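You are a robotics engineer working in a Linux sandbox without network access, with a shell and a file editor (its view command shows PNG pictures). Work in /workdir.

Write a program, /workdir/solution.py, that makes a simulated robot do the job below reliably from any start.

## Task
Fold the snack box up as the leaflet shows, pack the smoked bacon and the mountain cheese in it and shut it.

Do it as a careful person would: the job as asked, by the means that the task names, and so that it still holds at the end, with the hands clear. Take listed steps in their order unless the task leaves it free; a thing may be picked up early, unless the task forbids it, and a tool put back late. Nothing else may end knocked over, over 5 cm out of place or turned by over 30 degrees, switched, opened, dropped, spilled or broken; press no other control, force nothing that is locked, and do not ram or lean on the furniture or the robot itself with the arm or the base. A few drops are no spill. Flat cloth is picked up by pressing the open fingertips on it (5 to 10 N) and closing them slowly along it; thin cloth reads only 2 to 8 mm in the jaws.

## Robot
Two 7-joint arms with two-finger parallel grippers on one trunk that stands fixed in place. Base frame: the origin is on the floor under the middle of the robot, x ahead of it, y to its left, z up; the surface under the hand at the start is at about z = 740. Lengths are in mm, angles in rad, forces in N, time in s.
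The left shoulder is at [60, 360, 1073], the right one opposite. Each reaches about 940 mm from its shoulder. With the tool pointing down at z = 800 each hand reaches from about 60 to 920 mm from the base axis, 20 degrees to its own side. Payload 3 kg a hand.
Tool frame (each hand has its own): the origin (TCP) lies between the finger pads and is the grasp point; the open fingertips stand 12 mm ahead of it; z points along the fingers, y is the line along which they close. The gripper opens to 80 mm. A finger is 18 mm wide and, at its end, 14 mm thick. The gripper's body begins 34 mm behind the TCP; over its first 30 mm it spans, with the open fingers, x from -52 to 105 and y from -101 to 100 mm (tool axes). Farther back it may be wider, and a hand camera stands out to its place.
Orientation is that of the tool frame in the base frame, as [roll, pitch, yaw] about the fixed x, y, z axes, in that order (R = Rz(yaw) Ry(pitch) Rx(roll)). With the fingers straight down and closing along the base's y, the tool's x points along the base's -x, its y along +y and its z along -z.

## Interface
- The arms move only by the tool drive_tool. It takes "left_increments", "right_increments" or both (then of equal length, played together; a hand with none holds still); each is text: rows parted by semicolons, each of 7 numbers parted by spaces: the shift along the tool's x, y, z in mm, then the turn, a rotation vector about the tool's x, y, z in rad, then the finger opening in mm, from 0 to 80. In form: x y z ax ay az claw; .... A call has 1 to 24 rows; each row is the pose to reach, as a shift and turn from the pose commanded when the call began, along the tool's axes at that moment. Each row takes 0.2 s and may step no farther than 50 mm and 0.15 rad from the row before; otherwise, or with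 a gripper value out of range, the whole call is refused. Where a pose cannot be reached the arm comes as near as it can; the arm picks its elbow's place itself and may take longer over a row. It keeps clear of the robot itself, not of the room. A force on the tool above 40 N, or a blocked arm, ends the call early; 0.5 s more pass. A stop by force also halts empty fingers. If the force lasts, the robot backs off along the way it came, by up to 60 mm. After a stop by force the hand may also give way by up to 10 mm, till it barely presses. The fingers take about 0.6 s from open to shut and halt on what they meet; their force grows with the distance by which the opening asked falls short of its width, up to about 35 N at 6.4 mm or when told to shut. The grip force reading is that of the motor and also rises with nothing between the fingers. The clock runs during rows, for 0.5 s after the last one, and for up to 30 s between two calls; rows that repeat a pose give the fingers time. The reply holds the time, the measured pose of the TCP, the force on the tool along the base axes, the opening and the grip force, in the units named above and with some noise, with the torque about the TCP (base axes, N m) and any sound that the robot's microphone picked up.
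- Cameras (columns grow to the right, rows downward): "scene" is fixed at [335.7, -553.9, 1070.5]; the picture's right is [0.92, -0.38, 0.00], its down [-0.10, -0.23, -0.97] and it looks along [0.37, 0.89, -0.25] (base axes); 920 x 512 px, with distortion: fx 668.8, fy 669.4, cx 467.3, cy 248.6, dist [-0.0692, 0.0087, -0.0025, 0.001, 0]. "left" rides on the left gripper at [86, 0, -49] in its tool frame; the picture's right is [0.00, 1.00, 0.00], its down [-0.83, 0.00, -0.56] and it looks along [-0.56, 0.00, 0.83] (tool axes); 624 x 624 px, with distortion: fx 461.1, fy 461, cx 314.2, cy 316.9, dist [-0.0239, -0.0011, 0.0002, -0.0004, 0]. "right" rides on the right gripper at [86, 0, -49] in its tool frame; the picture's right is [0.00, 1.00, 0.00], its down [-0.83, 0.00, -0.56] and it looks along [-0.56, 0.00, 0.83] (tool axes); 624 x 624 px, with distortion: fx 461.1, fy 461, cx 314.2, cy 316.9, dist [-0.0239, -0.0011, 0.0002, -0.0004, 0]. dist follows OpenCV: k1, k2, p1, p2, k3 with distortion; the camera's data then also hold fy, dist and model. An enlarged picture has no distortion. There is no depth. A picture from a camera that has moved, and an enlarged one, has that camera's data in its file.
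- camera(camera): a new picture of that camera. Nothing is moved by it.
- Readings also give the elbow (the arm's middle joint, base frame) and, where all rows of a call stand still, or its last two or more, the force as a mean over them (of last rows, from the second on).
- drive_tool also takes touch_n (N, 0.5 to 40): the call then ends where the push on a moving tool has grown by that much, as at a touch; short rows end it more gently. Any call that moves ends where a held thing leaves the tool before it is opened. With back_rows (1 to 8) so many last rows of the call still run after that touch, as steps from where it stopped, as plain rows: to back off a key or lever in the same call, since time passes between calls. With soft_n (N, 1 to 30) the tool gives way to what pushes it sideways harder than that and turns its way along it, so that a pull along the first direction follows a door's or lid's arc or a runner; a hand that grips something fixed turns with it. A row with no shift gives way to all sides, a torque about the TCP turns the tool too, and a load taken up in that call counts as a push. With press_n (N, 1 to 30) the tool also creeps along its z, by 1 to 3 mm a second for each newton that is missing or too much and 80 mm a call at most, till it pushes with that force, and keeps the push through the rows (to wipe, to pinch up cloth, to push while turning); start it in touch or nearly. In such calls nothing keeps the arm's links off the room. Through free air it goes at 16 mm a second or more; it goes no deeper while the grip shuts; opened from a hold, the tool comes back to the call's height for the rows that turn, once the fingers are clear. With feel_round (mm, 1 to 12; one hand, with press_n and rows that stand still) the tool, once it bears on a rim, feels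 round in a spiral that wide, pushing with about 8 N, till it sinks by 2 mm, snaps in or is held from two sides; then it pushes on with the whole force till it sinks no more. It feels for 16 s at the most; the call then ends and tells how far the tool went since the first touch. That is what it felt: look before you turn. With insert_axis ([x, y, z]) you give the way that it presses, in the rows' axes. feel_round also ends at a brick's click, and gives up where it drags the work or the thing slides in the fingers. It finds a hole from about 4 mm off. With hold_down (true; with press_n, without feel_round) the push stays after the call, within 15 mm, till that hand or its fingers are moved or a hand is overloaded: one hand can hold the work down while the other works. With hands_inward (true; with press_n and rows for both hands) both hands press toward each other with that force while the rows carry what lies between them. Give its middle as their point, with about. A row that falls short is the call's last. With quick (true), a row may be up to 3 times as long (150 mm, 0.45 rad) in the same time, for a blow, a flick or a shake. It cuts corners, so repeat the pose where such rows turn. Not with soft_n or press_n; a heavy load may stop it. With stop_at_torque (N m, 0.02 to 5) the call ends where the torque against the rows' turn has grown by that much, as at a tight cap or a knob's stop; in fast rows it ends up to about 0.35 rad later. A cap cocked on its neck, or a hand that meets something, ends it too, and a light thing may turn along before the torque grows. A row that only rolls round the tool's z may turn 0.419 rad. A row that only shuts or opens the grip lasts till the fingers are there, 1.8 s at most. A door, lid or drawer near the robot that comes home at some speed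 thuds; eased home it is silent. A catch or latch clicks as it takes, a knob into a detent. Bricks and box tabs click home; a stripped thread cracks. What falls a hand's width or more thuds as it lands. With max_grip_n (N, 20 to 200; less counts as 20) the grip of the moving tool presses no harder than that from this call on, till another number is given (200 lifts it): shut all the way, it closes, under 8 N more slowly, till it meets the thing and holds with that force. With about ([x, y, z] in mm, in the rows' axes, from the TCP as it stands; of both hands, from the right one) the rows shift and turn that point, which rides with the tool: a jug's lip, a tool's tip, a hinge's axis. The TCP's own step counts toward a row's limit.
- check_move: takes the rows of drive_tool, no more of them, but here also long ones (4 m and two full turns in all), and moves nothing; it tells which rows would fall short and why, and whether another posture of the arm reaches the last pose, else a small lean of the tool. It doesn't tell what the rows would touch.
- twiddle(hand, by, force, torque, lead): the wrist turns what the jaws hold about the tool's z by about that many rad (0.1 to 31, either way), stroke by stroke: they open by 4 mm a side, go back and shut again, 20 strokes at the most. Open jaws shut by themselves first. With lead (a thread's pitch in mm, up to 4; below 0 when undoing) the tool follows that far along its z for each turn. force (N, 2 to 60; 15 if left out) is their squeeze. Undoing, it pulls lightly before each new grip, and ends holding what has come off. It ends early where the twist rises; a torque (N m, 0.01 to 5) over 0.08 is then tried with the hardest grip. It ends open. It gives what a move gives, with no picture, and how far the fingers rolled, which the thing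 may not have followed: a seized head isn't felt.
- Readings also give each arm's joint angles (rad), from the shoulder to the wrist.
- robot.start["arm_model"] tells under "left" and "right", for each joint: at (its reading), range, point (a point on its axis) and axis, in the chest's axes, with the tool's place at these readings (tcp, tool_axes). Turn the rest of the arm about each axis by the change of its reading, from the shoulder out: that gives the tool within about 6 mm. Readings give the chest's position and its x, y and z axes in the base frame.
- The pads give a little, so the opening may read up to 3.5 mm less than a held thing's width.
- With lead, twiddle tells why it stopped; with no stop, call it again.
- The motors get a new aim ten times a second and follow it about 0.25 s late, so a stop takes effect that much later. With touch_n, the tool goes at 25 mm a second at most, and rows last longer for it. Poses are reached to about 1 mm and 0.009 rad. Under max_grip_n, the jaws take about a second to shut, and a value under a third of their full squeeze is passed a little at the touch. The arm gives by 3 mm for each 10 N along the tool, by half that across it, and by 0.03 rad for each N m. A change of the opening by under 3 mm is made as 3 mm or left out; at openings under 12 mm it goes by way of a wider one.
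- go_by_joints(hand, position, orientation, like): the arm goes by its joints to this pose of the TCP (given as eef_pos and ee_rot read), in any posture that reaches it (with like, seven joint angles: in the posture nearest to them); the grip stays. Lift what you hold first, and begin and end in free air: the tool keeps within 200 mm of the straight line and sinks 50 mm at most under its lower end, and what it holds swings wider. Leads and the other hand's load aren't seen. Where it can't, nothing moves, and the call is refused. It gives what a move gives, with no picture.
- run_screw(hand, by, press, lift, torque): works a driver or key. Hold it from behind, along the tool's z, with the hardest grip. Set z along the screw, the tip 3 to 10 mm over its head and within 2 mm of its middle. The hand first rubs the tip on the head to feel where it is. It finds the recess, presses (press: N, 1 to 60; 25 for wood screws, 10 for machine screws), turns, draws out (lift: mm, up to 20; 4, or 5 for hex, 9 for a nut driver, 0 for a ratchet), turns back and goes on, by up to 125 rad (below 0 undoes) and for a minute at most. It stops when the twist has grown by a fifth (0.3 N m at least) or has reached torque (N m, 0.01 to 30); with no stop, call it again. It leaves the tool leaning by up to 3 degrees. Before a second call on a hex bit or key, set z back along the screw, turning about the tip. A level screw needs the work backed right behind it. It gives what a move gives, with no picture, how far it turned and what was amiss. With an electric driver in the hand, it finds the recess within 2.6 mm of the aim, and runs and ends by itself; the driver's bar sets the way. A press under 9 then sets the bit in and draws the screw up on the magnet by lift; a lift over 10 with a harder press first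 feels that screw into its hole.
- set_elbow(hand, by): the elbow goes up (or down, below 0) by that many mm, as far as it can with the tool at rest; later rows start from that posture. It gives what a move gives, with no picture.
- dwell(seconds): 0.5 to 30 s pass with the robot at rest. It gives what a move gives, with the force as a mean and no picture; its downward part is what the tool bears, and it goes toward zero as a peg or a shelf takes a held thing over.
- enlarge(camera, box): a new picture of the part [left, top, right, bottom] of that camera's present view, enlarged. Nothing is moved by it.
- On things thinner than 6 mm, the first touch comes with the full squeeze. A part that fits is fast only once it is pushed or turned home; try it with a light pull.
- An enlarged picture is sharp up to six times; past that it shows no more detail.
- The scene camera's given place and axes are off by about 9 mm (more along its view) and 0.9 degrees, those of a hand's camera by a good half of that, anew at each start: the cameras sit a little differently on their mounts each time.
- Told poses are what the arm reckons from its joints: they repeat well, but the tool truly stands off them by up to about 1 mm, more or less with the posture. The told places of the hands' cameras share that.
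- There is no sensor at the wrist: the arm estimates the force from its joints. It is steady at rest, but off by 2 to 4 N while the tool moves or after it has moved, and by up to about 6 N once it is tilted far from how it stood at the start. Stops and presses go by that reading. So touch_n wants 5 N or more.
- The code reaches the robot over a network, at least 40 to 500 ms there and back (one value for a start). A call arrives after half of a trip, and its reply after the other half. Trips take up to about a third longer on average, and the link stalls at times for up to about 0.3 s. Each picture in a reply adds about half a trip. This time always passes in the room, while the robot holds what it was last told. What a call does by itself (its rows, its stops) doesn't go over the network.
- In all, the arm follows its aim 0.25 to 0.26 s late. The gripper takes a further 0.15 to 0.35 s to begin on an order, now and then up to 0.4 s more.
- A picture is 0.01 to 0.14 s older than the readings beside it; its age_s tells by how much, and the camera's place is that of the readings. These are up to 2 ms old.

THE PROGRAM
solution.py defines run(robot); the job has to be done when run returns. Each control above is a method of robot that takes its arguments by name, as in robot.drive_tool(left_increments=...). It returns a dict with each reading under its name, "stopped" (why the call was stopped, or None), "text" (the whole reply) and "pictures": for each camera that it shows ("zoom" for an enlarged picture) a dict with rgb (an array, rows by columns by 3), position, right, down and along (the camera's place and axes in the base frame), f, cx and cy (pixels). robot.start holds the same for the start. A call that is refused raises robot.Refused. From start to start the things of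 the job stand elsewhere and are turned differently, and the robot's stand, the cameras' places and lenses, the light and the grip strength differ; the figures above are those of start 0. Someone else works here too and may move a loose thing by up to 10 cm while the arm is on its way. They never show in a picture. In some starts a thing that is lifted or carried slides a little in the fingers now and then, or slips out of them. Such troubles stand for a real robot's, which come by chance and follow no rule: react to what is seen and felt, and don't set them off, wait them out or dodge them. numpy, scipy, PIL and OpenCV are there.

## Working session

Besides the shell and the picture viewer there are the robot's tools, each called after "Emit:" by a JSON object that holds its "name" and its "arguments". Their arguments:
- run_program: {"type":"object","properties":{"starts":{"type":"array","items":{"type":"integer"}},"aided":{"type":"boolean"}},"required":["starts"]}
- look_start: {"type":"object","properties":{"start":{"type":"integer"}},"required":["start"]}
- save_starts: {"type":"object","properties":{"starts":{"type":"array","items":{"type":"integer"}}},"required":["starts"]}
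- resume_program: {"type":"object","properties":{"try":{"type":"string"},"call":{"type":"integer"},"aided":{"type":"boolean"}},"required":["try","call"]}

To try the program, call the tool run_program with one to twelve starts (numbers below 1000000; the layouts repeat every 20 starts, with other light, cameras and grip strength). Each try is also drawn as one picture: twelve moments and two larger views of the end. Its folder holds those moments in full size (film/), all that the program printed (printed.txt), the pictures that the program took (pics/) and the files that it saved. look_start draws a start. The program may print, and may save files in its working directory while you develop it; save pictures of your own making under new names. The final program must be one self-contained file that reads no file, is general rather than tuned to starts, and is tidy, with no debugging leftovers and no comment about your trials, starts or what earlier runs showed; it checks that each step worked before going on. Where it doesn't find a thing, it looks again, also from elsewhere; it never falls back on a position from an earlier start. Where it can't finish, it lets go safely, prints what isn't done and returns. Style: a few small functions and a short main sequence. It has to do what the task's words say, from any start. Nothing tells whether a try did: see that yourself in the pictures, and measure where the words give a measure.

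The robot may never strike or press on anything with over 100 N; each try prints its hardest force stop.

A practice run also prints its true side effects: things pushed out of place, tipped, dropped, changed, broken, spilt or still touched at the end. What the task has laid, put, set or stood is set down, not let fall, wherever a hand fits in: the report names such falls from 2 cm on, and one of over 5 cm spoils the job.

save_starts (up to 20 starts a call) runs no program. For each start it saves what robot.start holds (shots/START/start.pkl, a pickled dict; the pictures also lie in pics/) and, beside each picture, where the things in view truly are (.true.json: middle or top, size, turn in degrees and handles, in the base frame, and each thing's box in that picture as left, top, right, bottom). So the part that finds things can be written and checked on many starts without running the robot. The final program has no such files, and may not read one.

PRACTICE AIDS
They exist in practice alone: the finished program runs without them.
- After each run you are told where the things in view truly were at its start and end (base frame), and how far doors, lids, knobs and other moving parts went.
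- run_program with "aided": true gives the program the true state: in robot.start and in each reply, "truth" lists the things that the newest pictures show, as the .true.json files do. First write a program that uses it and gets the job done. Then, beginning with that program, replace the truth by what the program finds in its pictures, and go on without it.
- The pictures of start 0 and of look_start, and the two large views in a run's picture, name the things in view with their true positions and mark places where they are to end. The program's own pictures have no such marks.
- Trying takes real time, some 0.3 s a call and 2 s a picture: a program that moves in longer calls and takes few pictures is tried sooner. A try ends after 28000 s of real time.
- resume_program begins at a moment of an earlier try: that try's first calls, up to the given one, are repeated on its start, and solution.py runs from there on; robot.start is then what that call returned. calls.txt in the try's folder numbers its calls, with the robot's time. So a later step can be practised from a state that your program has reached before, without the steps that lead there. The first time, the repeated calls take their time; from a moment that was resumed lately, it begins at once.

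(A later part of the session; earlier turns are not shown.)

Emit:
{"name": "run_program", "arguments": {"starts": [102,204,307,410,512,613,714,816,917,1018,1101,1219], "aided": false}}

```text
start 102: the program ran to its end; ended at 866 s after 358 calls; force stops 1, the hardest at 40 N; side effects: none; picture: runs/076_start102/film.png
truly, at the start (base frame, mm): snack box middle [618.0, 142.0, 741.0], turned -12.0 degrees; smoked bacon middle [556.0, -183.0, 757.0], turned 94.0 degrees; snack box inside top [618.0, 144.0, 743.0], turned -12.0 degrees; mountain cheese middle [648.0, -176.0, 757.0], turned 94.0 degrees; snack box left back ear middle [529.0, 284.0, 741.0], turned to 0.0 degrees (shut 90.0, open 0.0); snack box left side middle [504.0, 166.0, 741.0], turned to 0.0 degrees (shut 90.0, open 0.0); picnic board middle [602.0, -180.0, 744.0], turned 94.0 degrees; snack box left lid wing middle [563.0, 398.0, 741.0], turned to 0.0 degrees (shut 90.0, open 0.0); snack box back wall middle [642.0, 261.0, 741.0], turned to -0.0 degrees (shut 90.0, open 0.0); snack box lid middle [666.0, 374.0, 741.0], turned to 0.0 degrees (shut 90.0, open 0.0); snack box inner wall middle [582.0, -29.0, 741.0], turned to 0.0 degrees (shut 90.0, open 0.0); snack box left front ear middle [479.0, 46.0, 741.0], turned to -0.0 degrees (shut 90.0, open 0.0); snack box wall top middle [587.0, -3.0, 741.0], turned to -0.0 degrees (shut 90.0, open 0.0); snack box front wall middle [593.0, 24.0, 741.0], turned to -0.0 degrees (shut 90.0, open 0.0); snack box right front ear middle [706.0, -1.0, 741.0], turned to -0.0 degrees (shut 90.0, open 0.0); snack box right back ear middle [755.0, 236.0, 741.0], turned to 0.0 degrees (shut 90.0, open 0.0)
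truly, at the end (base frame, mm): snack box middle [511.0, 23.0, 741.0], turned 0.0 degrees; snack box inside top [511.0, 25.0, 743.0], turned 0.0 degrees; snack box wall top middle [511.0, -70.0, 790.0], turned to 89.0 degrees (shut 90.0, open 0.0); snack box front wall middle [511.0, -74.0, 766.0], turned to 89.4 degrees (shut 90.0, open 0.0); snack box inner wall middle [511.0, -66.0, 766.0], turned to 90.2 degrees (shut 90.0, open 0.0); picnic board middle [602.0, -180.0, 744.0], turned 94.0 degrees; snack box lid flap middle [511.0, -62.0, 766.0], turned to 86.5 degrees (shut 90.0, open 0.0); snack box lid middle [511.0, 30.0, 787.0], turned to 93.3 degrees (shut 90.0, open 0.0); snack box right lid wing middle [598.0, 27.0, 769.0], turned to 89.8 degrees (shut 90.0, open 0.0); snack box right side middle [603.0, 23.0, 766.0], turned to 89.4 degrees (shut 90.0, open 0.0); snack box left lid wing middle [424.0, 27.0, 769.0], turned to 91.0 degrees (shut 90.0, open 0.0); snack box left side middle [419.0, 23.0, 766.0], turned to 89.4 degrees (shut 90.0, open 0.0); snack box back wall middle [511.0, 121.0, 766.0], turned to 88.0 degrees (shut 90.0, open 0.0); snack box left back ear middle [446.0, 117.0, 766.0], turned to 89.6 degrees (shut 90.0, open 0.0)
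truly, parts that move: snack box left back ear turns from 90 (shut) to 0 (open) degrees: 0 at the start, -25.7 to 144.4 on the way, 89.6 at the end; snack box left side turns from 90 (shut) to 0 (open) degrees: 0 at the start, -0.1 to 146.8 on the way, 89.4 at the end; snack box left lid wing turns from 90 (shut) to 0 (open) degrees: 0 at the start, 0 to 155.4 on the way, 91 at the end; snack box back wall turns from 90 (shut) to 0 (open) degrees: -0 at the start, -0.1 to 90.5 on the way, 88 at the end; snack box lid turns from 90 (shut) to 0 (open) degrees: 0 at the start, -1 to 93.3 on the way, 93.3 at the end; snack box inner wall turns from 90 (shut) to 0 (open) degrees: 0 at the start, 0 to 106.8 on the way, 90.2 at the end; snack box left front ear turns from 90 (shut) to 0 (open) degrees: -0 at the start, -28 to 146.2 on the way, 89.6 at the end; snack box wall top turns from 90 (shut) to 0 (open) degrees: -0 at the start, -0 to 97 on the way, 89 at the end
the far side: stopped in row 4 (right hand): the force on the tool passed its limit at 40 N (the readings are from after the stop); the commanded pose is now the measured one
The box is folded, packed and shut.

start 204: the program ran to its end; ended at 758 s after 291 calls; force stops 0; side effects: none; picture: runs/076_start204/film.png
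truly, at the start (base frame, mm): snack box middle [559.0, 274.0, 741.0], turned 10.0 degrees; smoked bacon middle [622.0, -63.0, 757.0], turned -80.0 degrees; snack box inside top [559.0, 275.0, 743.0], turned 10.0 degrees; mountain cheese middle [532.0, -79.0, 757.0], turned -80.0 degrees; snack box back wall middle [539.0, 393.0, 741.0], turned to -0.0 degrees (shut 90.0, open 0.0); snack box left back ear middle [425.0, 373.0, 741.0], turned to 0.0 degrees (shut 90.0, open 0.0); snack box left side middle [445.0, 254.0, 741.0], turned to 0.0 degrees (shut 90.0, open 0.0); picnic board middle [577.0, -71.0, 744.0], turned -80.0 degrees; snack box right back ear middle [653.0, 411.0, 741.0], turned to 0.0 degrees (shut 90.0, open 0.0); snack box lid middle [520.0, 506.0, 741.0], turned to 0.0 degrees (shut 90.0, open 0.0); snack box right side middle [673.0, 293.0, 741.0], turned to 0.0 degrees (shut 90.0, open 0.0); snack box left lid wing middle [415.0, 492.0, 741.0], turned to 0.0 degrees (shut 90.0, open 0.0); snack box front wall middle [579.0, 154.0, 741.0], turned to -0.0 degrees (shut 90.0, open 0.0); snack box right lid wing middle [623.0, 527.0, 741.0], turned to 0.0 degrees (shut 90.0, open 0.0); snack box left front ear middle [465.0, 134.0, 741.0], turned to -0.0 degrees (shut 90.0, open 0.0); snack box inner wall middle [588.0, 101.0, 741.0], turned to 0.0 degrees (shut 90.0, open 0.0)
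truly, at the end (base frame, mm): snack box middle [534.0, 275.0, 742.0], turned -1.0 degrees; smoked bacon middle [622.0, -63.0, 757.0], turned -80.0 degrees; snack box inside top [534.0, 277.0, 743.0], turned -1.0 degrees; mountain cheese middle [532.0, -79.0, 757.0], turned -80.0 degrees; snack box inner wall middle [532.0, 114.0, 769.0], turned to -1.5 degrees (shut 90.0, open 0.0); snack box lid flap middle [538.0, 622.0, 742.0], turned to 0.0 degrees (shut 90.0, open 0.0); picnic board middle [577.0, -71.0, 744.0], turned -80.0 degrees; snack box wall top middle [532.0, 128.0, 747.0], turned to 55.2 degrees (shut 90.0, open 0.0); snack box front wall middle [533.0, 154.0, 743.0], turned to 2.9 degrees (shut 90.0, open 0.0); snack box right front ear middle [601.0, 178.0, 771.0], turned to 84.1 degrees (shut 90.0, open 0.0); snack box left front ear middle [467.0, 180.0, 770.0], turned to 85.7 degrees (shut 90.0, open 0.0); snack box lid middle [537.0, 511.0, 741.0], turned to 0.0 degrees (shut 90.0, open 0.0); snack box left lid wing middle [431.0, 516.0, 742.0], turned to 0.1 degrees (shut 90.0, open 0.0); snack box right lid wing middle [643.0, 513.0, 742.0], turned to 0.1 degrees (shut 90.0, open 0.0); snack box left side middle [439.0, 276.0, 765.0], turned to 81.4 degrees (shut 90.0, open 0.0); snack box right side middle [631.0, 274.0, 765.0], turned to 78.0 degrees (shut 90.0, open 0.0)
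truly, parts that move: snack box back wall turns from 90 (shut) to 0 (open) degrees: -0 at the start, -0 to 0.5 on the way, -0 at the end; snack box left back ear turns from 90 (shut) to 0 (open) degrees: 0 at the start, -23.8 to 143.3 on the way, 83.5 at the end; snack box left side turns from 90 (shut) to 0 (open) degrees: 0 at the start, 0 to 145.4 on the way, 81.4 at the end; snack box right back ear turns from 90 (shut) to 0 (open) degrees: 0 at the start, -12.6 to 145.5 on the way, 84 at the end; snack box lid turns from 90 (shut) to 0 (open) degrees: 0 at the start, -0.1 to 0 on the way, 0 at the end; snack box right side turns from 90 (shut) to 0 (open) degrees: 0 at the start, 0 to 140.5 on the way, 78 at the end; snack box left lid wing turns from 90 (shut) to 0 (open) degrees: 0 at the start, 0 to 0.1 on the way, 0.1 at the end; snack box front wall turns from 90 (shut) to 0 (open) degrees: -0 at the start, -0 to 17.6 on the way, 2.9 at the end
Not done: raising the front wall, and all that follows it.

start 307: the program ran to its end; ended at 865 s after 342 calls; force stops 0; side effects: none; picture: runs/076_start307/film.png
truly, at the start (base frame, mm): snack box middle [584.0, 38.0, 741.0], turned -19.0 degrees; smoked bacon middle [741.0, -258.0, 757.0], turned -84.0 degrees; snack box inside top [585.0, 40.0, 743.0], turned -19.0 degrees; mountain cheese middle [650.0, -268.0, 757.0], turned -84.0 degrees; snack box back wall middle [624.0, 152.0, 741.0], turned to -0.0 degrees (shut 90.0, open 0.0); snack box left back ear middle [515.0, 190.0, 741.0], turned to 0.0 degrees (shut 90.0, open 0.0); snack box left side middle [475.0, 76.0, 741.0], turned to 0.0 degrees (shut 90.0, open 0.0); snack box right back ear middle [733.0,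 113.0, 741.0], turned to 0.0 degrees (shut 90.0, open 0.0); snack box right side middle [693.0, 0.0, 741.0], turned to 0.0 degrees (shut 90.0, open 0.0); snack box lid middle [662.0, 261.0, 741.0], turned to 0.0 degrees (shut 90.0, open 0.0); snack box inner wall middle [526.0, -127.0, 741.0], turned to 0.0 degrees (shut 90.0, open 0.0); snack box left lid wing middle [564.0, 299.0, 741.0], turned to 0.0 degrees (shut 90.0, open 0.0); snack box wall top middle [535.0, -102.0, 741.0], turned to -0.0 degrees (shut 90.0, open 0.0); snack box front wall middle [544.0, -76.0, 741.0], turned to -0.0 degrees (shut 90.0, open 0.0); picnic board middle [696.0, -263.0, 744.0], turned -84.0 degrees; snack box right lid wing middle [763.0, 229.0, 741.0], turned to 0.0 degrees (shut 90.0, open 0.0)
truly, at the end (base frame, mm): snack box middle [513.0, -54.0, 741.0], turned 0.0 degrees; snack box inside top [513.0, -52.0, 743.0], turned 0.0 degrees; snack box wall top middle [513.0, -147.0, 790.0], turned to 89.0 degrees (shut 90.0, open 0.0); snack box front wall middle [513.0, -151.0, 766.0], turned to 89.4 degrees (shut 90.0, open 0.0); snack box inner wall middle [513.0, -143.0, 766.0], turned to 90.2 degrees (shut 90.0, open 0.0); snack box lid flap middle [513.0, -140.0, 765.0], turned to 88.8 degrees (shut 90.0, open 0.0); snack box left front ear middle [450.0, -147.0, 766.0], turned to 89.6 degrees (shut 90.0, open 0.0); picnic board middle [696.0, -263.0, 744.0], turned -84.0 degrees; snack box lid middle [513.0, -49.0, 787.0], turned to 91.4 degrees (shut 90.0, open 0.0); snack box right lid wing middle [600.0, -52.0, 768.0], turned to 87.8 degrees (shut 90.0, open 0.0); snack box left lid wing middle [427.0, -51.0, 768.0], turned to 93.0 degrees (shut 90.0, open 0.0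); snack box right side middle [605.0, -54.0, 766.0], turned to 89.3 degrees (shut 90.0, open 0.0); snack box left side middle [421.0, -54.0, 766.0], turned to 89.3 degrees (shut 90.0, open 0.0); snack box back wall middle [513.0, 43.0, 766.0], turned to 89.9 degrees (shut 90.0, open 0.0); snack box left back ear middle [448.0, 40.0, 766.0], turned to 89.6 degrees (shut 90.0, open 0.0)
truly, parts that move: snack box back wall turns from 90 (shut) to 0 (open) degrees: -0 at the start, -0.6 to 90.5 on the way, 89.9 at the end; snack box left back ear turns from 90 (shut) to 0 (open) degrees: 0 at the start, -26 to 145.1 on the way, 89.6 at the end; snack box left side turns from 90 (shut) to 0 (open) degrees: 0 at the start, -0.1 to 146.9 on the way, 89.3 at the end; snack box right back ear turns from 90 (shut) to 0 (open) degrees: 0 at the start, -14.9 to 145.3 on the way, 89.6 at the end; snack box right side turns from 90 (shut) to 0 (open) degrees: 0 at the start, 0 to 141.7 on the way, 89.3 at the end; snack box lid turns from 90 (shut) to 0 (open) degrees: 0 at the start, -1 to 91.4 on the way, 91.4 at the end; snack box inner wall turns from 90 (shut) to 0 (open) degrees: 0 at the start, 0 to 107.1 on the way, 90.2 at the end; snack box left lid wing turns from 90 (shut) to 0 (open) degrees: 0 at the start, -0.1 to 158.4 on the way, 93 at the end
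The box is folded, packed and shut.

start 410: the program ran to its end; ended at 834 s after 341 calls; force stops 0; side effects: none; picture: runs/076_start410/film.png
truly, at the start (base frame, mm): snack box middle [586.0, 232.0, 741.0], turned -6.0 degrees; smoked bacon middle [675.0, -107.0, 757.0], turned -87.0 degrees; snack box inside top [586.0, 234.0, 743.0], turned -6.0 degrees; mountain cheese middle [583.0, -112.0, 757.0], turned -87.0 degrees; snack box back wall middle [598.0, 352.0, 741.0], turned to -0.0 degrees (shut 90.0, open 0.0); picnic board middle [629.0, -110.0, 744.0], turned -87.0 degrees; snack box left back ear middle [483.0, 364.0, 741.0], turned to 0.0 degrees (shut 90.0, open 0.0); snack box lid middle [610.0, 467.0, 741.0], turned to 0.0 degrees (shut 90.0, open 0.0); snack box left lid wing middle [505.0, 481.0, 741.0], turned to 0.0 degrees (shut 90.0, open 0.0); snack box left side middle [471.0, 244.0, 741.0], turned to 0.0 degrees (shut 90.0, open 0.0); snack box right back ear middle [713.0, 340.0, 741.0], turned to 0.0 degrees (shut 90.0, open 0.0); snack box right lid wing middle [716.0, 459.0, 741.0], turned to 0.0 degrees (shut 90.0, open 0.0); snack box right side middle [701.0, 220.0, 741.0], turned to 0.0 degrees (shut 90.0, open 0.0); snack box lid flap middle [622.0, 577.0, 741.0], turned to 0.0 degrees (shut 90.0, open 0.0); snack box inner wall middle [567.0, 58.0, 741.0], turned to 0.0 degrees (shut 90.0, open 0.0); snack box front wall middle [573.0, 112.0, 741.0], turned to -0.0 degrees (shut 90.0, open 0.0)
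truly, at the end (base frame, mm): snack box middle [512.0, 95.0, 741.0], turned 0.0 degrees; snack box inside top [512.0, 97.0, 743.0], turned 0.0 degrees; snack box wall top middle [511.0, 2.0, 790.0], turned to 89.6 degrees (shut 90.0, open 0.0); snack box front wall middle [511.0, -2.0, 766.0], turned to 89.4 degrees (shut 90.0, open 0.0); snack box inner wall middle [511.0, 6.0, 766.0], turned to 89.6 degrees (shut 90.0, open 0.0); snack box lid flap middle [511.0, 9.0, 765.0], turned to 88.2 degrees (shut 90.0, open 0.0); snack box left front ear middle [449.0, 2.0, 766.0], turned to 89.6 degrees (shut 90.0, open 0.0); picnic board middle [629.0, -110.0, 744.0], turned -87.0 degrees; snack box lid middle [512.0, 101.0, 787.0], turned to 92.0 degrees (shut 90.0, open 0.0); snack box left lid wing middle [425.0, 98.0, 768.0], turned to 91.1 degrees (shut 90.0, open 0.0); snack box right lid wing middle [600.0, 97.0, 768.0], turned to 87.8 degrees (shut 90.0, open 0.0); snack box right side middle [604.0, 95.0, 766.0], turned to 89.3 degrees (shut 90.0, open 0.0); snack box left side middle [420.0, 96.0, 766.0], turned to 89.3 degrees (shut 90.0, open 0.0); snack box back wall middle [513.0, 192.0, 766.0], turned to 89.5 degrees (shut 90.0, open 0.0); snack box left back ear middle [448.0, 189.0, 766.0], turned to 89.5 degrees (shut 90.0, open 0.0)
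truly, parts that move: snack box back wall turns from 90 (shut) to 0 (open) degrees: -0 at the start, -0.4 to 90.5 on the way, 89.5 at the end; snack box left back ear turns from 90 (shut) to 0 (open) degrees: 0 at the start, -26.5 to 143.1 on the way, 89.5 at the end; snack box lid turns from 90 (shut) to 0 (open) degrees: 0 at the start, -0.1 to 92 on the way, 92 at the end; snack box left lid wing turns from 90 (shut) to 0 (open) degrees: 0 at the start, 0 to 155.2 on the way, 91.1 at the end; snack box left side turns from 90 (shut) to 0 (open) degrees: 0 at the start, 0 to 146.7 on the way, 89.3 at the end; snack box right back ear turns from 90 (shut) to 0 (open) degrees: 0 at the start, -11.8 to 146.5 on the way, 89.5 at the end; snack box right lid wing turns from 90 (shut) to 0 (open) degrees: 0 at the start, 0 to 149.3 on the way, 87.8 at the end; snack box right side turns from 90 (shut) to 0 (open) degrees: 0 at the start, 0 to 140.2 on the way, 89.3 at the end
The box is folded, packed and shut.

start 512: the program ran to its end; ended at 1098 s after 391 calls; force stops 1, the hardest at 40 N; side effects: none; picture: runs/076_start512/film.png
truly, at the start (base frame, mm): snack box middle [546.0, 71.0, 741.0], turned -4.0 degrees; smoked bacon middle [553.0, -264.0, 757.0], turned -91.0 degrees; snack box inside top [546.0, 73.0, 743.0], turned -4.0 degrees; mountain cheese middle [461.0, -263.0, 757.0], turned -91.0 degrees; picnic board middle [507.0, -263.0, 744.0], turned -91.0 degrees; snack box back wall middle [554.0, 192.0, 741.0], turned to -0.0 degrees (shut 90.0, open 0.0); snack box inner wall middle [533.0, -103.0, 741.0], turned to 0.0 degrees (shut 90.0, open 0.0); snack box lid middle [562.0, 307.0, 741.0], turned to 0.0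 degrees (shut 90.0, open 0.0); snack box wall top middle [535.0, -76.0, 741.0], turned to -0.0 degrees (shut 90.0, open 0.0); snack box right back ear middle [669.0, 183.0, 741.0], turned to 0.0 degrees (shut 90.0, open 0.0); snack box left back ear middle [439.0, 199.0, 741.0], turned to 0.0 degrees (shut 90.0, open 0.0); snack box front wall middle [537.0, -49.0, 741.0], turned to -0.0 degrees (shut 90.0, open 0.0); snack box left front ear middle [422.0, -43.0, 741.0], turned to -0.0 degrees (shut 90.0, open 0.0); snack box right lid wing middle [668.0, 303.0, 741.0], turned to 0.0 degrees (shut 90.0, open 0.0); snack box left lid wing middle [457.0, 318.0, 741.0], turned to 0.0 degrees (shut 90.0, open 0.0); snack box right side middle [661.0, 63.0, 741.0], turned to 0.0 degrees (shut 90.0, open 0.0)
truly, at the end (base frame, mm): snack box middle [488.0, -64.0, 741.0], turned -1.0 degrees; snack box inside top [488.0, -63.0, 743.0], turned -1.0 degrees; snack box wall top middle [487.0, -158.0, 790.0], turned to 90.0 degrees (shut 90.0, open 0.0); picnic board middle [507.0, -263.0, 744.0], turned -91.0 degrees; snack box front wall middle [487.0, -161.0, 766.0], turned to 89.4 degrees (shut 90.0, open 0.0); snack box inner wall middle [487.0, -154.0, 766.0], turned to 89.2 degrees (shut 90.0, open 0.0); snack box lid flap middle [487.0, -150.0, 767.0], turned to 87.9 degrees (shut 90.0, open 0.0); snack box lid middle [488.0, -58.0, 788.0], turned to 92.0 degrees (shut 90.0, open 0.0); snack box left lid wing middle [402.0, -61.0, 769.0], turned to 93.6 degrees (shut 90.0, open 0.0); snack box right lid wing middle [575.0, -62.0, 769.0], turned to 90.8 degrees (shut 90.0, open 0.0); snack box left side middle [396.0, -64.0, 766.0], turned to 89.3 degrees (shut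 90.0, open 0.0); snack box right side middle [580.0, -65.0, 766.0], turned to 89.3 degrees (shut 90.0, open 0.0); snack box back wall middle [489.0, 33.0, 766.0], turned to 88.9 degrees (shut 90.0, open 0.0); snack box left back ear middle [424.0, 30.0, 766.0], turned to 89.5 degrees (shut 90.0, open 0.0); red t-shirt middle [830.0, 514.0, 768.0], its own corners (two of the hem, then the upper outer ends) [[825.0, 454.0, 776.0], [805.0, 507.0, 741.0], [841.0, 567.0, 741.0], [867.0, 413.0, 755.0]], the middle of its top edge [890.0, 513.0, 743.0], 20% lying open; leaflet middle [832.0, 0.0, 873.0], turned -80.0 degrees
truly, parts that move: snack box back wall turns from 90 (shut) to 0 (open) degrees: -0 at the start, -0.1 to 90.5 on the way, 88.9 at the end; snack box inner wall turns from 90 (shut) to 0 (open) degrees: 0 at the start, 0 to 108.1 on the way, 89.2 at the end; snack box lid turns from 90 (shut) to 0 (open) degrees: 0 at the start, -1 to 92 on the way, 92 at the end; snack box wall top turns from 90 (shut) to 0 (open) degrees: -0 at the start, -0 to 97.3 on the way, 90 at the end; snack box right back ear turns from 90 (shut) to 0 (open) degrees: 0 at the start, -17.1 to 146.1 on the way, 89.5 at the end; snack box left back ear turns from 90 (shut) to 0 (open) degrees: 0 at the start, -26.2 to 145.2 on the way, 89.5 at the end; snack box front wall turns from 90 (shut) to 0 (open) degrees: -0 at the start, -0 to 92.3 on the way, 89.4 at the end; snack box left front ear turns from 90 (shut) to 0 (open) degrees: -0 at the start, -28.8 to 147.9 on the way, 89.6 at the end
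the near side: stopped in row 13 (right hand): the force on the tool passed its limit at 40 N (the readings are from after the stop); the commanded pose is now the measured one
The box is folded, packed and shut.

start 613: the program ran to its end; ended at 969 s after 360 calls; force stops 1, the hardest at 42 N; side effects: none; picture: runs/076_start613/film.png
truly, at the start (base frame, mm): snack box middle [621.0, 120.0, 741.0], turned -22.0 degrees; smoked bacon middle [715.0, -209.0, 757.0], turned -85.0 degrees; snack box inside top [621.0, 121.0, 743.0], turned -22.0 degrees; mountain cheese middle [623.0, -217.0, 757.0], turned -85.0 degrees; snack box back wall middle [665.0, 232.0, 741.0], turned to -0.0 degrees (shut 90.0, open 0.0); snack box left back ear middle [558.0, 274.0, 741.0], turned to 0.0 degrees (shut 90.0, open 0.0); snack box left side middle [513.0, 162.0, 741.0], turned to 0.0 degrees (shut 90.0, open 0.0); snack box lid middle [708.0, 339.0, 741.0], turned to 0.0 degrees (shut 90.0, open 0.0); snack box left lid wing middle [611.0, 381.0, 741.0], turned to 0.0 degrees (shut 90.0, open 0.0); snack box right back ear middle [772.0, 189.0, 741.0], turned to 0.0 degrees (shut 90.0, open 0.0); picnic board middle [669.0, -213.0, 744.0], turned -85.0 degrees; snack box right side middle [728.0, 77.0, 741.0], turned to 0.0 degrees (shut 90.0, open 0.0); snack box right lid wing middle [807.0, 303.0, 741.0], turned to 0.0 degrees (shut 90.0, open 0.0); snack box front wall middle [576.0, 8.0, 741.0], turned to -0.0 degrees (shut 90.0, open 0.0); snack box lid flap middle [749.0, 443.0, 741.0], turned to 0.0 degrees (shut 90.0, open 0.0); snack box left front ear middle [468.0, 49.0, 741.0], turned to -0.0 degrees (shut 90.0, open 0.0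)
truly, at the end (base frame, mm): snack box middle [561.0, -5.0, 741.0], turned 0.0 degrees; snack box inside top [561.0, -3.0, 743.0], turned 0.0 degrees; snack box wall top middle [561.0, -98.0, 790.0], turned to 89.2 degrees (shut 90.0, open 0.0); snack box front wall middle [561.0, -102.0, 766.0], turned to 89.4 degrees (shut 90.0, open 0.0); snack box inner wall middle [561.0, -95.0, 766.0], turned to 90.0 degrees (shut 90.0, open 0.0); snack box lid flap middle [561.0, -91.0, 766.0], turned to 88.7 degrees (shut 90.0, open 0.0); picnic board middle [669.0, -213.0, 744.0], turned -85.0 degrees; snack box lid middle [561.0, 0.0, 788.0], turned to 91.4 degrees (shut 90.0, open 0.0); snack box right lid wing middle [648.0, -3.0, 769.0], turned to 89.6 degrees (shut 90.0, open 0.0); snack box left lid wing middle [475.0, -2.0, 769.0], turned to 92.2 degrees (shut 90.0, open 0.0); snack box right side middle [653.0, -5.0, 766.0], turned to 89.3 degrees (shut 90.0, open 0.0); snack box left side middle [469.0, -5.0, 766.0], turned to 89.3 degrees (shut 90.0, open 0.0); snack box back wall middle [561.0, 92.0, 766.0], turned to 89.7 degrees (shut 90.0, open 0.0); snack box left back ear middle [496.0, 89.0, 766.0], turned to 89.6 degrees (shut 90.0, open 0.0)
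truly, parts that move: snack box back wall turns from 90 (shut) to 0 (open) degrees: -0 at the start, -0.5 to 90.5 on the way, 89.7 at the end; snack box left back ear turns from 90 (shut) to 0 (open) degrees: 0 at the start, -25.7 to 145.1 on the way, 89.6 at the end; snack box left side turns from 90 (shut) to 0 (open) degrees: 0 at the start, -0.1 to 146.7 on the way, 89.3 at the end; snack box lid turns from 90 (shut) to 0 (open) degrees: 0 at the start, -1 to 91.4 on the way, 91.4 at the end; snack box left lid wing turns from 90 (shut) to 0 (open) degrees: 0 at the start, 0 to 156.6 on the way, 92.2 at the end; snack box right back ear turns from 90 (shut) to 0 (open) degrees: 0 at the start, -9 to 146.3 on the way, 89.6 at the end; snack box right side turns from 90 (shut) to 0 (open) degrees: 0 at the start, 0 to 138.9 on the way, 89.3 at the end; snack box right lid wing turns from 90 (shut) to 0 (open) degrees: 0 at the start, 0 to 152.7 on the way, 89.6 at the end
the near side: stopped in row 13 (left hand): the force on the tool passed its limit at 42 N (the readings are from after the stop); the commanded pose is now the measured one
The box is folded, packed and shut.

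start 714: the program ran to its end; ended at 929 s after 372 calls; force stops 0; side effects: none; picture: runs/076_start714/film.png
truly, at the start (base frame, mm): snack box middle [550.0, 113.0, 741.0], turned 33.0 degrees; smoked bacon middle [617.0, -175.0, 757.0], turned -92.0 degrees; snack box inside top [549.0, 115.0, 743.0], turned 33.0 degrees; mountain cheese middle [525.0, -173.0, 757.0], turned -92.0 degrees; picnic board middle [571.0, -174.0, 744.0], turned -92.0 degrees; snack box back wall middle [484.0, 214.0, 741.0], turned to -0.0 degrees (shut 90.0, open 0.0); snack box lid middle [420.0, 311.0, 741.0], turned to -0.0 degrees (shut 90.0, open 0.0); snack box left front ear middle [521.0, -52.0, 741.0], turned to -0.0 degrees (shut 90.0, open 0.0); snack box left back ear middle [387.0, 151.0, 741.0], turned to 0.0 degrees (shut 90.0, open 0.0); snack box right back ear middle [580.0, 277.0, 741.0], turned to 0.0 degrees (shut 90.0, open 0.0); snack box left lid wing middle [330.0, 256.0, 741.0], turned to 0.0 degrees (shut 90.0, open 0.0); snack box right lid wing middle [507.0, 372.0, 741.0], turned to 0.0 degrees (shut 90.0, open 0.0); snack box left side middle [453.0, 50.0, 741.0], turned to 0.0 degrees (shut 90.0, open 0.0); snack box right side middle [647.0, 177.0, 741.0], turned to 0.0 degrees (shut 90.0, open 0.0); snack box inner wall middle [646.0, -33.0, 741.0], turned to 0.0 degrees (shut 90.0, open 0.0); snack box lid flap middle [359.0, 404.0, 741.0], turned to 0.0 degrees (shut 90.0, open 0.0)
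truly, at the end (base frame, mm): snack box middle [532.0, 26.0, 741.0], turned -1.0 degrees; snack box inside top [532.0, 28.0, 743.0], turned -1.0 degrees; snack box wall top middle [530.0, -68.0, 790.0], turned to 90.1 degrees (shut 90.0, open 0.0); picnic board middle [571.0, -174.0, 744.0], turned -92.0 degrees; snack box front wall middle [530.0, -71.0, 766.0], turned to 89.4 degrees (shut 90.0, open 0.0); snack box inner wall middle [530.0, -64.0, 766.0], turned to 89.1 degrees (shut 90.0, open 0.0); snack box lid flap middle [530.0, -60.0, 766.0], turned to 88.1 degrees (shut 90.0, open 0.0); snack box left front ear middle [468.0, -66.0, 766.0], turned to 89.6 degrees (shut 90.0, open 0.0); snack box lid middle [532.0, 32.0, 787.0], turned to 92.0 degrees (shut 90.0, open 0.0); snack box right lid wing middle [618.0, 27.0, 769.0], turned to 91.5 degrees (shut 90.0, open 0.0); snack box left lid wing middle [444.0, 30.0, 769.0], turned to 87.8 degrees (shut 90.0, open 0.0); snack box left side middle [440.0, 28.0, 766.0], turned to 89.3 degrees (shut 90.0, open 0.0); snack box right side middle [624.0, 24.0, 766.0], turned to 89.3 degrees (shut 90.0, open 0.0); snack box back wall middle [534.0, 123.0, 766.0], turned to 89.3 degrees (shut 90.0, open 0.0); snack box left back ear middle [469.0, 121.0, 766.0], turned to 89.5 degrees (shut 90.0, open 0.0); red t-shirt middle [880.0, 614.0, 768.0], its own corners (two of the hem, then the upper outer ends) [[875.0, 554.0, 776.0], [855.0, 607.0, 741.0], [891.0, 667.0, 741.0], [917.0, 513.0, 755.0]], the middle of its top edge [941.0, 613.0, 743.0], 20% lying open
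truly, parts that move: snack box back wall turns from 90 (shut) to 0 (open) degrees: -0 at the start, -0.2 to 90.5 on the way, 89.3 at the end; snack box lid turns from 90 (shut) to 0 (open) degrees: -0 at the start, -1 to 92 on the way, 92 at the end; snack box left front ear turns from 90 (shut) to 0 (open) degrees: -0 at the start, -27.9 to 147.8 on the way, 89.6 at the end; snack box left back ear turns from 90 (shut) to 0 (open) degrees: 0 at the start, -25 to 144.5 on the way, 89.5 at the end; snack box right back ear turns from 90 (shut) to 0 (open) degrees: 0 at the start, -21.5 to 144.2 on the way, 89.5 at the end; snack box left lid wing turns from 90 (shut) to 0 (open) degrees: 0 at the start, 0 to 149.3 on the way, 87.8 at the end; snack box right lid wing turns from 90 (shut) to 0 (open) degrees: 0 at the start, 0 to 155.9 on the way, 91.5 at the end; snack box left side turns from 90 (shut) to 0 (open) degrees: 0 at the start, 0 to 146.3 on the way, 89.3 at the end
The box is folded, packed and shut.

start 816: the program ran to its end; ended at 871 s after 353 calls; force stops 0; side effects: none; picture: runs/076_start816/film.png
truly, at the start (base frame, mm): snack box middle [634.0, 102.0, 741.0], turned -4.0 degrees; smoked bacon middle [644.0, -223.0, 757.0], turned -98.0 degrees; snack box inside top [634.0, 103.0, 743.0], turned -4.0 degrees; mountain cheese middle [553.0, -210.0, 757.0], turned -98.0 degrees; picnic board middle [598.0, -217.0, 744.0], turned -98.0 degrees; snack box back wall middle [642.0, 222.0, 741.0], turned to -0.0 degrees (shut 90.0, open 0.0); snack box right back ear middle [757.0, 214.0, 741.0], turned to 0.0 degrees (shut 90.0, open 0.0); snack box left back ear middle [527.0, 229.0, 741.0], turned to 0.0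 degrees (shut 90.0, open 0.0); snack box right side middle [749.0, 94.0, 741.0], turned to 0.0 degrees (shut 90.0, open 0.0); snack box left side middle [519.0, 109.0, 741.0], turned to 0.0 degrees (shut 90.0, open 0.0); snack box lid middle [649.0, 338.0, 741.0], turned to 0.0 degrees (shut 90.0, open 0.0); leaflet middle [918.0, 111.0, 873.0], turned -94.0 degrees; snack box inner wall middle [623.0, -73.0, 741.0], turned to 0.0 degrees (shut 90.0, open 0.0); snack box right lid wing middle [755.0, 334.0, 741.0], turned to 0.0 degrees (shut 90.0, open 0.0); snack box left lid wing middle [544.0, 348.0, 741.0], turned to 0.0 degrees (shut 90.0, open 0.0); snack box front wall middle [626.0, -19.0, 741.0], turned to -0.0 degrees (shut 90.0, open 0.0)
truly, at the end (base frame, mm): snack box middle [511.0, -4.0, 741.0], turned 0.0 degrees; snack box inside top [511.0, -3.0, 743.0], turned 0.0 degrees; snack box wall top middle [510.0, -98.0, 790.0], turned to 89.5 degrees (shut 90.0, open 0.0); snack box front wall middle [510.0, -101.0, 766.0], turned to 89.4 degrees (shut 90.0, open 0.0); picnic board middle [598.0, -216.0, 744.0], turned -98.0 degrees; snack box inner wall middle [511.0, -94.0, 766.0], turned to 89.6 degrees (shut 90.0, open 0.0); snack box lid flap middle [511.0, -90.0, 764.0], turned to 87.3 degrees (shut 90.0, open 0.0); snack box lid middle [511.0, 1.0, 786.0], turned to 92.7 degrees (shut 90.0, open 0.0); snack box left lid wing middle [425.0, -1.0, 767.0], turned to 93.0 degrees (shut 90.0, open 0.0); snack box left side middle [419.0, -4.0, 766.0], turned to 89.4 degrees (shut 90.0, open 0.0); snack box right lid wing middle [598.0, -2.0, 767.0], turned to 89.4 degrees (shut 90.0, open 0.0); snack box right side middle [603.0, -5.0, 766.0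], turned to 89.4 degrees (shut 90.0, open 0.0); snack box back wall middle [512.0, 92.0, 766.0], turned to 89.2 degrees (shut 90.0, open 0.0); snack box left back ear middle [447.0, 89.0, 766.0], turned to 90.0 degrees (shut 90.0, open 0.0)
truly, parts that move: snack box back wall turns from 90 (shut) to 0 (open) degrees: -0 at the start, -0.2 to 90.5 on the way, 89.2 at the end; snack box right back ear turns from 90 (shut) to 0 (open) degrees: 0 at the start, -10.5 to 145.6 on the way, 90 at the end; snack box left back ear turns from 90 (shut) to 0 (open) degrees: 0 at the start, -25.6 to 144.1 on the way, 90 at the end; snack box right side turns from 90 (shut) to 0 (open) degrees: 0 at the start, 0 to 139.5 on the way, 89.4 at the end; snack box left side turns from 90 (shut) to 0 (open) degrees: 0 at the start, 0 to 146.8 on the way, 89.4 at the end; snack box lid turns from 90 (shut) to 0 (open) degrees: 0 at the start, -1 to 92.7 on the way, 92.7 at the end; snack box inner wall turns from 90 (shut) to 0 (open) degrees: 0 at the start, 0 to 104.5 on the way, 89.6 at the end; snack box right lid wing turns from 90 (shut) to 0 (open) degrees: 0 at the start, 0 to 152.7 on the way, 89.4 at the end
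packing the cheese: stopped in row 5 (right hand): the held thing left the tool; the commanded pose is now the measured one
The box is folded, packed and shut.

start 917: the program ran to its end; ended at 859 s after 335 calls; force stops 0; side effects: none; picture: runs/076_start917/film.png
truly, at the start (base frame, mm): snack box middle [679.0, 139.0, 741.0], turned 15.0 degrees; smoked bacon middle [737.0, -176.0, 757.0], turned 88.0 degrees; snack box inside top [679.0, 141.0, 743.0], turned 15.0 degrees; mountain cheese middle [829.0, -179.0, 757.0], turned 88.0 degrees; picnic board middle [783.0, -177.0, 744.0], turned 88.0 degrees; snack box left front ear middle [598.0, -8.0, 741.0], turned to -0.0 degrees (shut 90.0, open 0.0); snack box inner wall middle [724.0, -30.0, 741.0], turned to 0.0 degrees (shut 90.0, open 0.0); snack box wall top middle [717.0, -4.0, 741.0], turned to -0.0 degrees (shut 90.0, open 0.0); snack box left back ear middle [537.0, 226.0, 741.0], turned to 0.0 degrees (shut 90.0, open 0.0); snack box front wall middle [710.0, 22.0, 741.0], turned to -0.0 degrees (shut 90.0, open 0.0); snack box left side middle [567.0, 110.0, 741.0], turned to 0.0 degrees (shut 90.0, open 0.0); snack box left lid wing middle [516.0, 344.0, 741.0], turned to 0.0 degrees (shut 90.0, open 0.0); snack box back wall middle [648.0, 256.0, 741.0], turned to -0.0 degrees (shut 90.0, open 0.0); snack box lid middle [619.0, 368.0, 741.0], turned to 0.0 degrees (shut 90.0, open 0.0); snack box right front ear middle [822.0, 50.0, 741.0], turned to -0.0 degrees (shut 90.0, open 0.0); snack box right back ear middle [760.0, 285.0, 741.0], turned to 0.0 degrees (shut 90.0, open 0.0)
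truly, at the end (base frame, mm): snack box middle [612.0, 28.0, 741.0], turned 0.0 degrees; snack box inside top [612.0, 30.0, 743.0], turned 0.0 degrees; snack box wall top middle [612.0, -66.0, 790.0], turned to 89.4 degrees (shut 90.0, open 0.0); snack box front wall middle [612.0, -69.0, 766.0], turned to 89.4 degrees (shut 90.0, open 0.0); snack box inner wall middle [612.0, -62.0, 766.0], turned to 89.7 degrees (shut 90.0, open 0.0); snack box lid flap middle [612.0, -58.0, 765.0], turned to 87.6 degrees (shut 90.0, open 0.0); snack box left front ear middle [549.0, -65.0, 766.0], turned to 89.6 degrees (shut 90.0, open 0.0); picnic board middle [783.0, -177.0, 744.0], turned 88.0 degrees; snack box lid middle [612.0, 34.0, 787.0], turned to 92.4 degrees (shut 90.0, open 0.0); snack box left lid wing middle [526.0, 32.0, 768.0], turned to 90.7 degrees (shut 90.0, open 0.0); snack box right lid wing middle [699.0, 30.0, 768.0], turned to 90.6 degrees (shut 90.0, open 0.0); snack box left side middle [521.0, 29.0, 766.0], turned to 89.4 degrees (shut 90.0, open 0.0); snack box right side middle [704.0, 27.0, 766.0], turned to 89.4 degrees (shut 90.0, open 0.0); snack box back wall middle [613.0, 125.0, 766.0], turned to 89.2 degrees (shut 90.0, open 0.0); snack box left back ear middle [548.0, 122.0, 766.0], turned to 89.5 degrees (shut 90.0, open 0.0); leaflet middle [970.0, 274.0, 873.0], turned -89.0 degrees
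truly, parts that move: snack box left front ear turns from 90 (shut) to 0 (open) degrees: -0 at the start, -27.9 to 145.8 on the way, 89.6 at the end; snack box inner wall turns from 90 (shut) to 0 (open) degrees: 0 at the start, 0 to 107.2 on the way, 89.7 at the end; snack box wall top turns from 90 (shut) to 0 (open) degrees: -0 at the start, -0 to 97.3 on the way, 89.4 at the end; snack box left back ear turns from 90 (shut) to 0 (open) degrees: 0 at the start, -26.4 to 146.1 on the way, 89.5 at the end; snack box front wall turns from 90 (shut) to 0 (open) degrees: -0 at the start, -0 to 92.3 on the way, 89.4 at the end; snack box left side turns from 90 (shut) to 0 (open) degrees: 0 at the start, 0 to 146.6 on the way, 89.4 at the end; snack box left lid wing turns from 90 (shut) to 0 (open) degrees: 0 at the start, -0.1 to 154.5 on the way, 90.7 at the end; snack box back wall turns from 90 (shut) to 0 (open) degrees: -0 at the start, -0.1 to 90.5 on the way, 89.2 at the end
The box is folded, packed and shut.

start 1018: the program ran to its end; ended at 1267 s after 452 calls; force stops 0; side effects: none; picture: runs/076_start1018/film.png
truly, at the start (base frame, mm): snack box middle [583.0, 186.0, 741.0], turned 25.0 degrees; smoked bacon middle [709.0, -139.0, 757.0], turned -102.0 degrees; snack box inside top [582.0, 188.0, 743.0], turned 25.0 degrees; mountain cheese middle [619.0, -119.0, 757.0], turned -102.0 degrees; snack box back wall middle [532.0, 296.0, 741.0], turned to -0.0 degrees (shut 90.0, open 0.0); snack box left back ear middle [427.0, 247.0, 741.0], turned to 0.0 degrees (shut 90.0, open 0.0); snack box left side middle [478.0, 138.0, 741.0], turned to 0.0 degrees (shut 90.0, open 0.0); picnic board middle [664.0, -129.0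, 744.0], turned -102.0 degrees; snack box lid middle [483.0, 401.0, 741.0], turned to -0.0 degrees (shut 90.0, open 0.0); snack box left lid wing middle [386.0, 359.0, 741.0], turned to 0.0 degrees (shut 90.0, open 0.0); snack box right back ear middle [637.0, 344.0, 741.0], turned to 0.0 degrees (shut 90.0, open 0.0); snack box right side middle [687.0, 235.0, 741.0], turned to 0.0 degrees (shut 90.0, open 0.0); snack box right lid wing middle [578.0, 448.0, 741.0], turned to 0.0 degrees (shut 90.0, open 0.0); snack box front wall middle [633.0, 77.0, 741.0], turned to -0.0 degrees (shut 90.0, open 0.0); snack box left front ear middle [529.0, 27.0, 741.0], turned to -0.0 degrees (shut 90.0, open 0.0); snack box wall top middle [645.0, 52.0, 741.0], turned to -0.0 degrees (shut 90.0, open 0.0)
truly, at the end (base frame, mm): snack box middle [510.0, 84.0, 741.0], turned 0.0 degrees; snack box inside top [510.0, 85.0, 743.0], turned 0.0 degrees; snack box wall top middle [509.0, -10.0, 790.0], turned to 89.9 degrees (shut 90.0, open 0.0); snack box front wall middle [509.0, -13.0, 766.0], turned to 89.4 degrees (shut 90.0, open 0.0); snack box inner wall middle [509.0, -6.0, 766.0], turned to 89.3 degrees (shut 90.0, open 0.0); snack box lid flap middle [509.0, -3.0, 765.0], turned to 89.1 degrees (shut 90.0, open 0.0); snack box left front ear middle [447.0, -9.0, 766.0], turned to 89.6 degrees (shut 90.0, open 0.0); picnic board middle [664.0, -129.0, 744.0], turned -102.0 degrees; snack box lid middle [510.0, 88.0, 787.0], turned to 91.2 degrees (shut 90.0, open 0.0); snack box left lid wing middle [426.0, 86.0, 768.0], turned to 100.3 degrees (shut 90.0, open 0.0); snack box right lid wing middle [597.0, 85.0, 768.0], turned to 88.8 degrees (shut 90.0, open 0.0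); snack box right side middle [602.0, 83.0, 766.0], turned to 89.3 degrees (shut 90.0, open 0.0); snack box left side middle [418.0, 84.0, 766.0], turned to 89.3 degrees (shut 90.0, open 0.0); snack box back wall middle [510.0, 180.0, 766.0], turned to 90.3 degrees (shut 90.0, open 0.0); snack box left back ear middle [445.0, 177.0, 766.0], turned to 89.8 degrees (shut 90.0, open 0.0)
truly, parts that move: snack box back wall turns from 90 (shut) to 0 (open) degrees: -0 at the start, -0.1 to 90.5 on the way, 90.3 at the end; snack box left back ear turns from 90 (shut) to 0 (open) degrees: 0 at the start, -27.1 to 144.6 on the way, 89.8 at the end; snack box left side turns from 90 (shut) to 0 (open) degrees: 0 at the start, 0 to 146.5 on the way, 89.3 at the end; snack box lid turns from 90 (shut) to 0 (open) degrees: -0 at the start, -1 to 91.2 on the way, 91.2 at the end; snack box left lid wing turns from 90 (shut) to 0 (open) degrees: 0 at the start, 0 to 168.2 on the way, 100.3 at the end; snack box right back ear turns from 90 (shut) to 0 (open) degrees: 0 at the start, -14.3 to 144.6 on the way, 89.8 at the end; snack box right side turns from 90 (shut) to 0 (open) degrees: 0 at the start, 0 to 141.4 on the way, 89.3 at the end; snack box right lid wing turns from 90 (shut) to 0 (open) degrees: 0 at the start, 0 to 151.3 on the way, 88.8 at the end
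the far front ear: the box is not where it was
sliding the box: the box is not where it was
the near wing: the box is not where it was
packing the cheese: stopped in row 5 (right hand): the held thing left the tool; the commanded pose is now the measured one
The box is folded, packed and shut.

start 1101: the program ran to its end; ended at 954 s after 383 calls; force stops 0; side effects: none; picture: runs/076_start1101/film.png
truly, at the start (base frame, mm): snack box middle [528.0, 232.0, 741.0], turned 21.0 degrees; smoked bacon middle [569.0, -127.0, 757.0], turned -38.0 degrees; snack box inside top [527.0, 233.0, 743.0], turned 21.0 degrees; mountain cheese middle [513.0, -200.0, 757.0], turned -38.0 degrees; picnic board middle [541.0, -163.0, 744.0], turned -38.0 degrees; snack box back wall middle [484.0, 344.0, 741.0], turned to -0.0 degrees (shut 90.0, open 0.0); snack box left back ear middle [377.0, 303.0, 741.0], turned to 0.0 degrees (shut 90.0, open 0.0); snack box left side middle [419.0, 190.0, 741.0], turned to 0.0 degrees (shut 90.0, open 0.0); snack box inner wall middle [590.0, 68.0, 741.0], turned to 0.0 degrees (shut 90.0, open 0.0); snack box right back ear middle [592.0, 385.0, 741.0], turned to 0.0 degrees (shut 90.0, open 0.0); snack box left front ear middle [463.0, 76.0, 741.0], turned to -0.0 degrees (shut 90.0, open 0.0); snack box right side middle [636.0, 273.0, 741.0], turned to 0.0 degrees (shut 90.0, open 0.0); snack box lid middle [443.0, 452.0, 741.0], turned to -0.0 degrees (shut 90.0, open 0.0); snack box wall top middle [580.0, 93.0, 741.0], turned to -0.0 degrees (shut 90.0, open 0.0); snack box left lid wing middle [343.0, 417.0, 741.0], turned to 0.0 degrees (shut 90.0, open 0.0); snack box front wall middle [571.0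, 119.0, 741.0], turned to -0.0 degrees (shut 90.0, open 0.0)
truly, at the end (base frame, mm): snack box middle [533.0, 82.0, 741.0], turned -1.0 degrees; snack box inside top [533.0, 83.0, 743.0], turned -1.0 degrees; snack box wall top middle [530.0, -12.0, 790.0], turned to 89.7 degrees (shut 90.0, open 0.0); picnic board middle [541.0, -162.0, 744.0], turned -38.0 degrees; snack box front wall middle [530.0, -15.0, 766.0], turned to 89.4 degrees (shut 90.0, open 0.0); snack box inner wall middle [530.0, -8.0, 766.0], turned to 89.5 degrees (shut 90.0, open 0.0); snack box lid flap middle [531.0, -5.0, 766.0], turned to 89.2 degrees (shut 90.0, open 0.0); snack box left front ear middle [468.0, -10.0, 766.0], turned to 89.6 degrees (shut 90.0, open 0.0); snack box lid middle [533.0, 87.0, 788.0], turned to 91.0 degrees (shut 90.0, open 0.0); snack box left lid wing middle [447.0, 86.0, 769.0], turned to 94.1 degrees (shut 90.0, open 0.0); snack box right lid wing middle [619.0, 82.0, 769.0], turned to 91.4 degrees (shut 90.0, open 0.0); snack box right side middle [625.0, 79.0, 766.0], turned to 89.3 degrees (shut 90.0, open 0.0); snack box left side middle [441.0, 84.0, 766.0], turned to 89.3 degrees (shut 90.0, open 0.0); snack box back wall middle [535.0, 178.0, 766.0], turned to 90.1 degrees (shut 90.0, open 0.0); snack box left back ear middle [470.0, 177.0, 766.0], turned to 89.7 degrees (shut 90.0, open 0.0); red t-shirt middle [880.0, 614.0, 768.0], its own corners (two of the hem, then the upper outer ends) [[875.0, 554.0, 776.0], [855.0, 607.0, 741.0], [891.0, 667.0, 741.0], [917.0, 513.0, 755.0]], the middle of its top edge [941.0, 613.0, 743.0], 20% lying open
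truly, parts that move: snack box back wall turns from 90 (shut) to 0 (open) degrees: -0 at the start, -0.2 to 90.5 on the way, 90.1 at the end; snack box left back ear turns from 90 (shut) to 0 (open) degrees: 0 at the start, -23.8 to 144.1 on the way, 89.7 at the end; snack box left side turns from 90 (shut) to 0 (open) degrees: 0 at the start, 0 to 145.2 on the way, 89.3 at the end; snack box inner wall turns from 90 (shut) to 0 (open) degrees: 0 at the start, 0 to 107.6 on the way, 89.5 at the end; snack box right back ear turns from 90 (shut) to 0 (open) degrees: 0 at the start, -16.3 to 145.4 on the way, 89.7 at the end; snack box left front ear turns from 90 (shut) to 0 (open) degrees: -0 at the start, -25.3 to 146.4 on the way, 89.6 at the end; snack box right side turns from 90 (shut) to 0 (open) degrees: 0 at the start, 0 to 142 on the way, 89.3 at the end; snack box lid turns from 90 (shut) to 0 (open) degrees: -0 at the start, -1 to 91 on the way, 91 at the end
The box is folded, packed and shut.

start 1219: the program ran to its end; ended at 946 s after 388 calls; force stops 1, the hardest at 40 N; side effects: none; picture: runs/076_start1219/film.png
truly, at the start (base frame, mm): snack box middle [507.0, 193.0, 741.0], turned 16.0 degrees; smoked bacon middle [673.0, -101.0, 757.0], turned -90.0 degrees; snack box inside top [507.0, 195.0, 743.0], turned 16.0 degrees; mountain cheese middle [581.0, -101.0, 757.0], turned -90.0 degrees; picnic board middle [627.0, -101.0, 744.0], turned -90.0 degrees; snack box inner wall middle [554.0, 25.0, 741.0], turned to 0.0 degrees (shut 90.0, open 0.0); snack box wall top middle [547.0, 51.0, 741.0], turned to -0.0 degrees (shut 90.0, open 0.0); snack box left front ear middle [429.0, 44.0, 741.0], turned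 to -0.0 degrees (shut 90.0, open 0.0); snack box right back ear middle [586.0, 340.0, 741.0], turned to 0.0 degrees (shut 90.0, open 0.0); leaflet middle [780.0, 207.0, 873.0], turned -95.0 degrees; snack box right side middle [619.0, 224.0, 741.0], turned to 0.0 degrees (shut 90.0, open 0.0); snack box front wall middle [540.0, 77.0, 741.0], turned to -0.0 degrees (shut 90.0, open 0.0); snack box back wall middle [475.0, 310.0, 741.0], turned to -0.0 degrees (shut 90.0, open 0.0); snack box right lid wing middle [545.0, 453.0, 741.0], turned to 0.0 degrees (shut 90.0, open 0.0); snack box lid middle [444.0, 421.0, 741.0], turned to 0.0 degrees (shut 90.0, open 0.0); snack box right front ear middle [651.0, 107.0, 741.0], turned to -0.0 degrees (shut 90.0, open 0.0)
truly, at the end (base frame, mm): snack box middle [487.0, 97.0, 741.0], turned -1.0 degrees; snack box inside top [487.0, 99.0, 743.0], turned -1.0 degrees; snack box wall top middle [486.0, 4.0, 790.0], turned to 89.4 degrees (shut 90.0, open 0.0); snack box front wall middle [486.0, 0.0, 766.0], turned to 89.4 degrees (shut 90.0, open 0.0); snack box inner wall middle [486.0, 8.0, 766.0], turned to 89.7 degrees (shut 90.0, open 0.0); snack box lid flap middle [486.0, 11.0, 765.0], turned to 87.7 degrees (shut 90.0, open 0.0); picnic board middle [627.0, -101.0, 744.0], turned -90.0 degrees; snack box lid middle [487.0, 103.0, 787.0], turned to 92.4 degrees (shut 90.0, open 0.0); snack box left lid wing middle [400.0, 101.0, 768.0], turned to 92.8 degrees (shut 90.0, open 0.0); snack box right lid wing middle [573.0, 99.0, 768.0], turned to 90.5 degrees (shut 90.0, open 0.0); snack box right side middle [578.0, 96.0, 766.0], turned to 89.3 degrees (shut 90.0, open 0.0); snack box left side middle [395.0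, 98.0, 766.0], turned to 89.3 degrees (shut 90.0, open 0.0); snack box back wall middle [487.0, 194.0, 766.0], turned to 89.1 degrees (shut 90.0, open 0.0); snack box left back ear middle [423.0, 191.0, 766.0], turned to 89.5 degrees (shut 90.0, open 0.0); red t-shirt middle [830.0, 664.0, 768.0], its own corners (two of the hem, then the upper outer ends) [[825.0, 604.0, 776.0], [805.0, 657.0, 741.0], [841.0, 717.0, 741.0], [867.0, 563.0, 755.0]], the middle of its top edge [890.0, 663.0, 743.0], 20% lying open; leaflet middle [780.0, 207.0, 873.0], turned -95.0 degrees
truly, parts that move: snack box inner wall turns from 90 (shut) to 0 (open) degrees: 0 at the start, 0 to 106.1 on the way, 89.7 at the end; snack box wall top turns from 90 (shut) to 0 (open) degrees: -0 at the start, -0 to 97.5 on the way, 89.4 at the end; snack box left front ear turns from 90 (shut) to 0 (open) degrees: -0 at the start, -28.6 to 147.2 on the way, 89.6 at the end; snack box right back ear turns from 90 (shut) to 0 (open) degrees: 0 at the start, -19.3 to 144 on the way, 89.5 at the end; snack box right side turns from 90 (shut) to 0 (open) degrees: 0 at the start, 0 to 143.1 on the way, 89.3 at the end; snack box front wall turns from 90 (shut) to 0 (open) degrees: -0 at the start, -0 to 93.4 on the way, 89.4 at the end; snack box back wall turns from 90 (shut) to 0 (open) degrees: -0 at the start, -0.2 to 90.5 on the way, 89.1 at the end; snack box right lid wing turns from 90 (shut) to 0 (open) degrees: 0 at the start, 0 to 154.7 on the way, 90.5 at the end
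the near side: stopped in row 3 (right hand): the force on the tool passed its limit at 40 N (the readings are from after the stop); the commanded pose is now the measured one
The box is folded, packed and shut.
```

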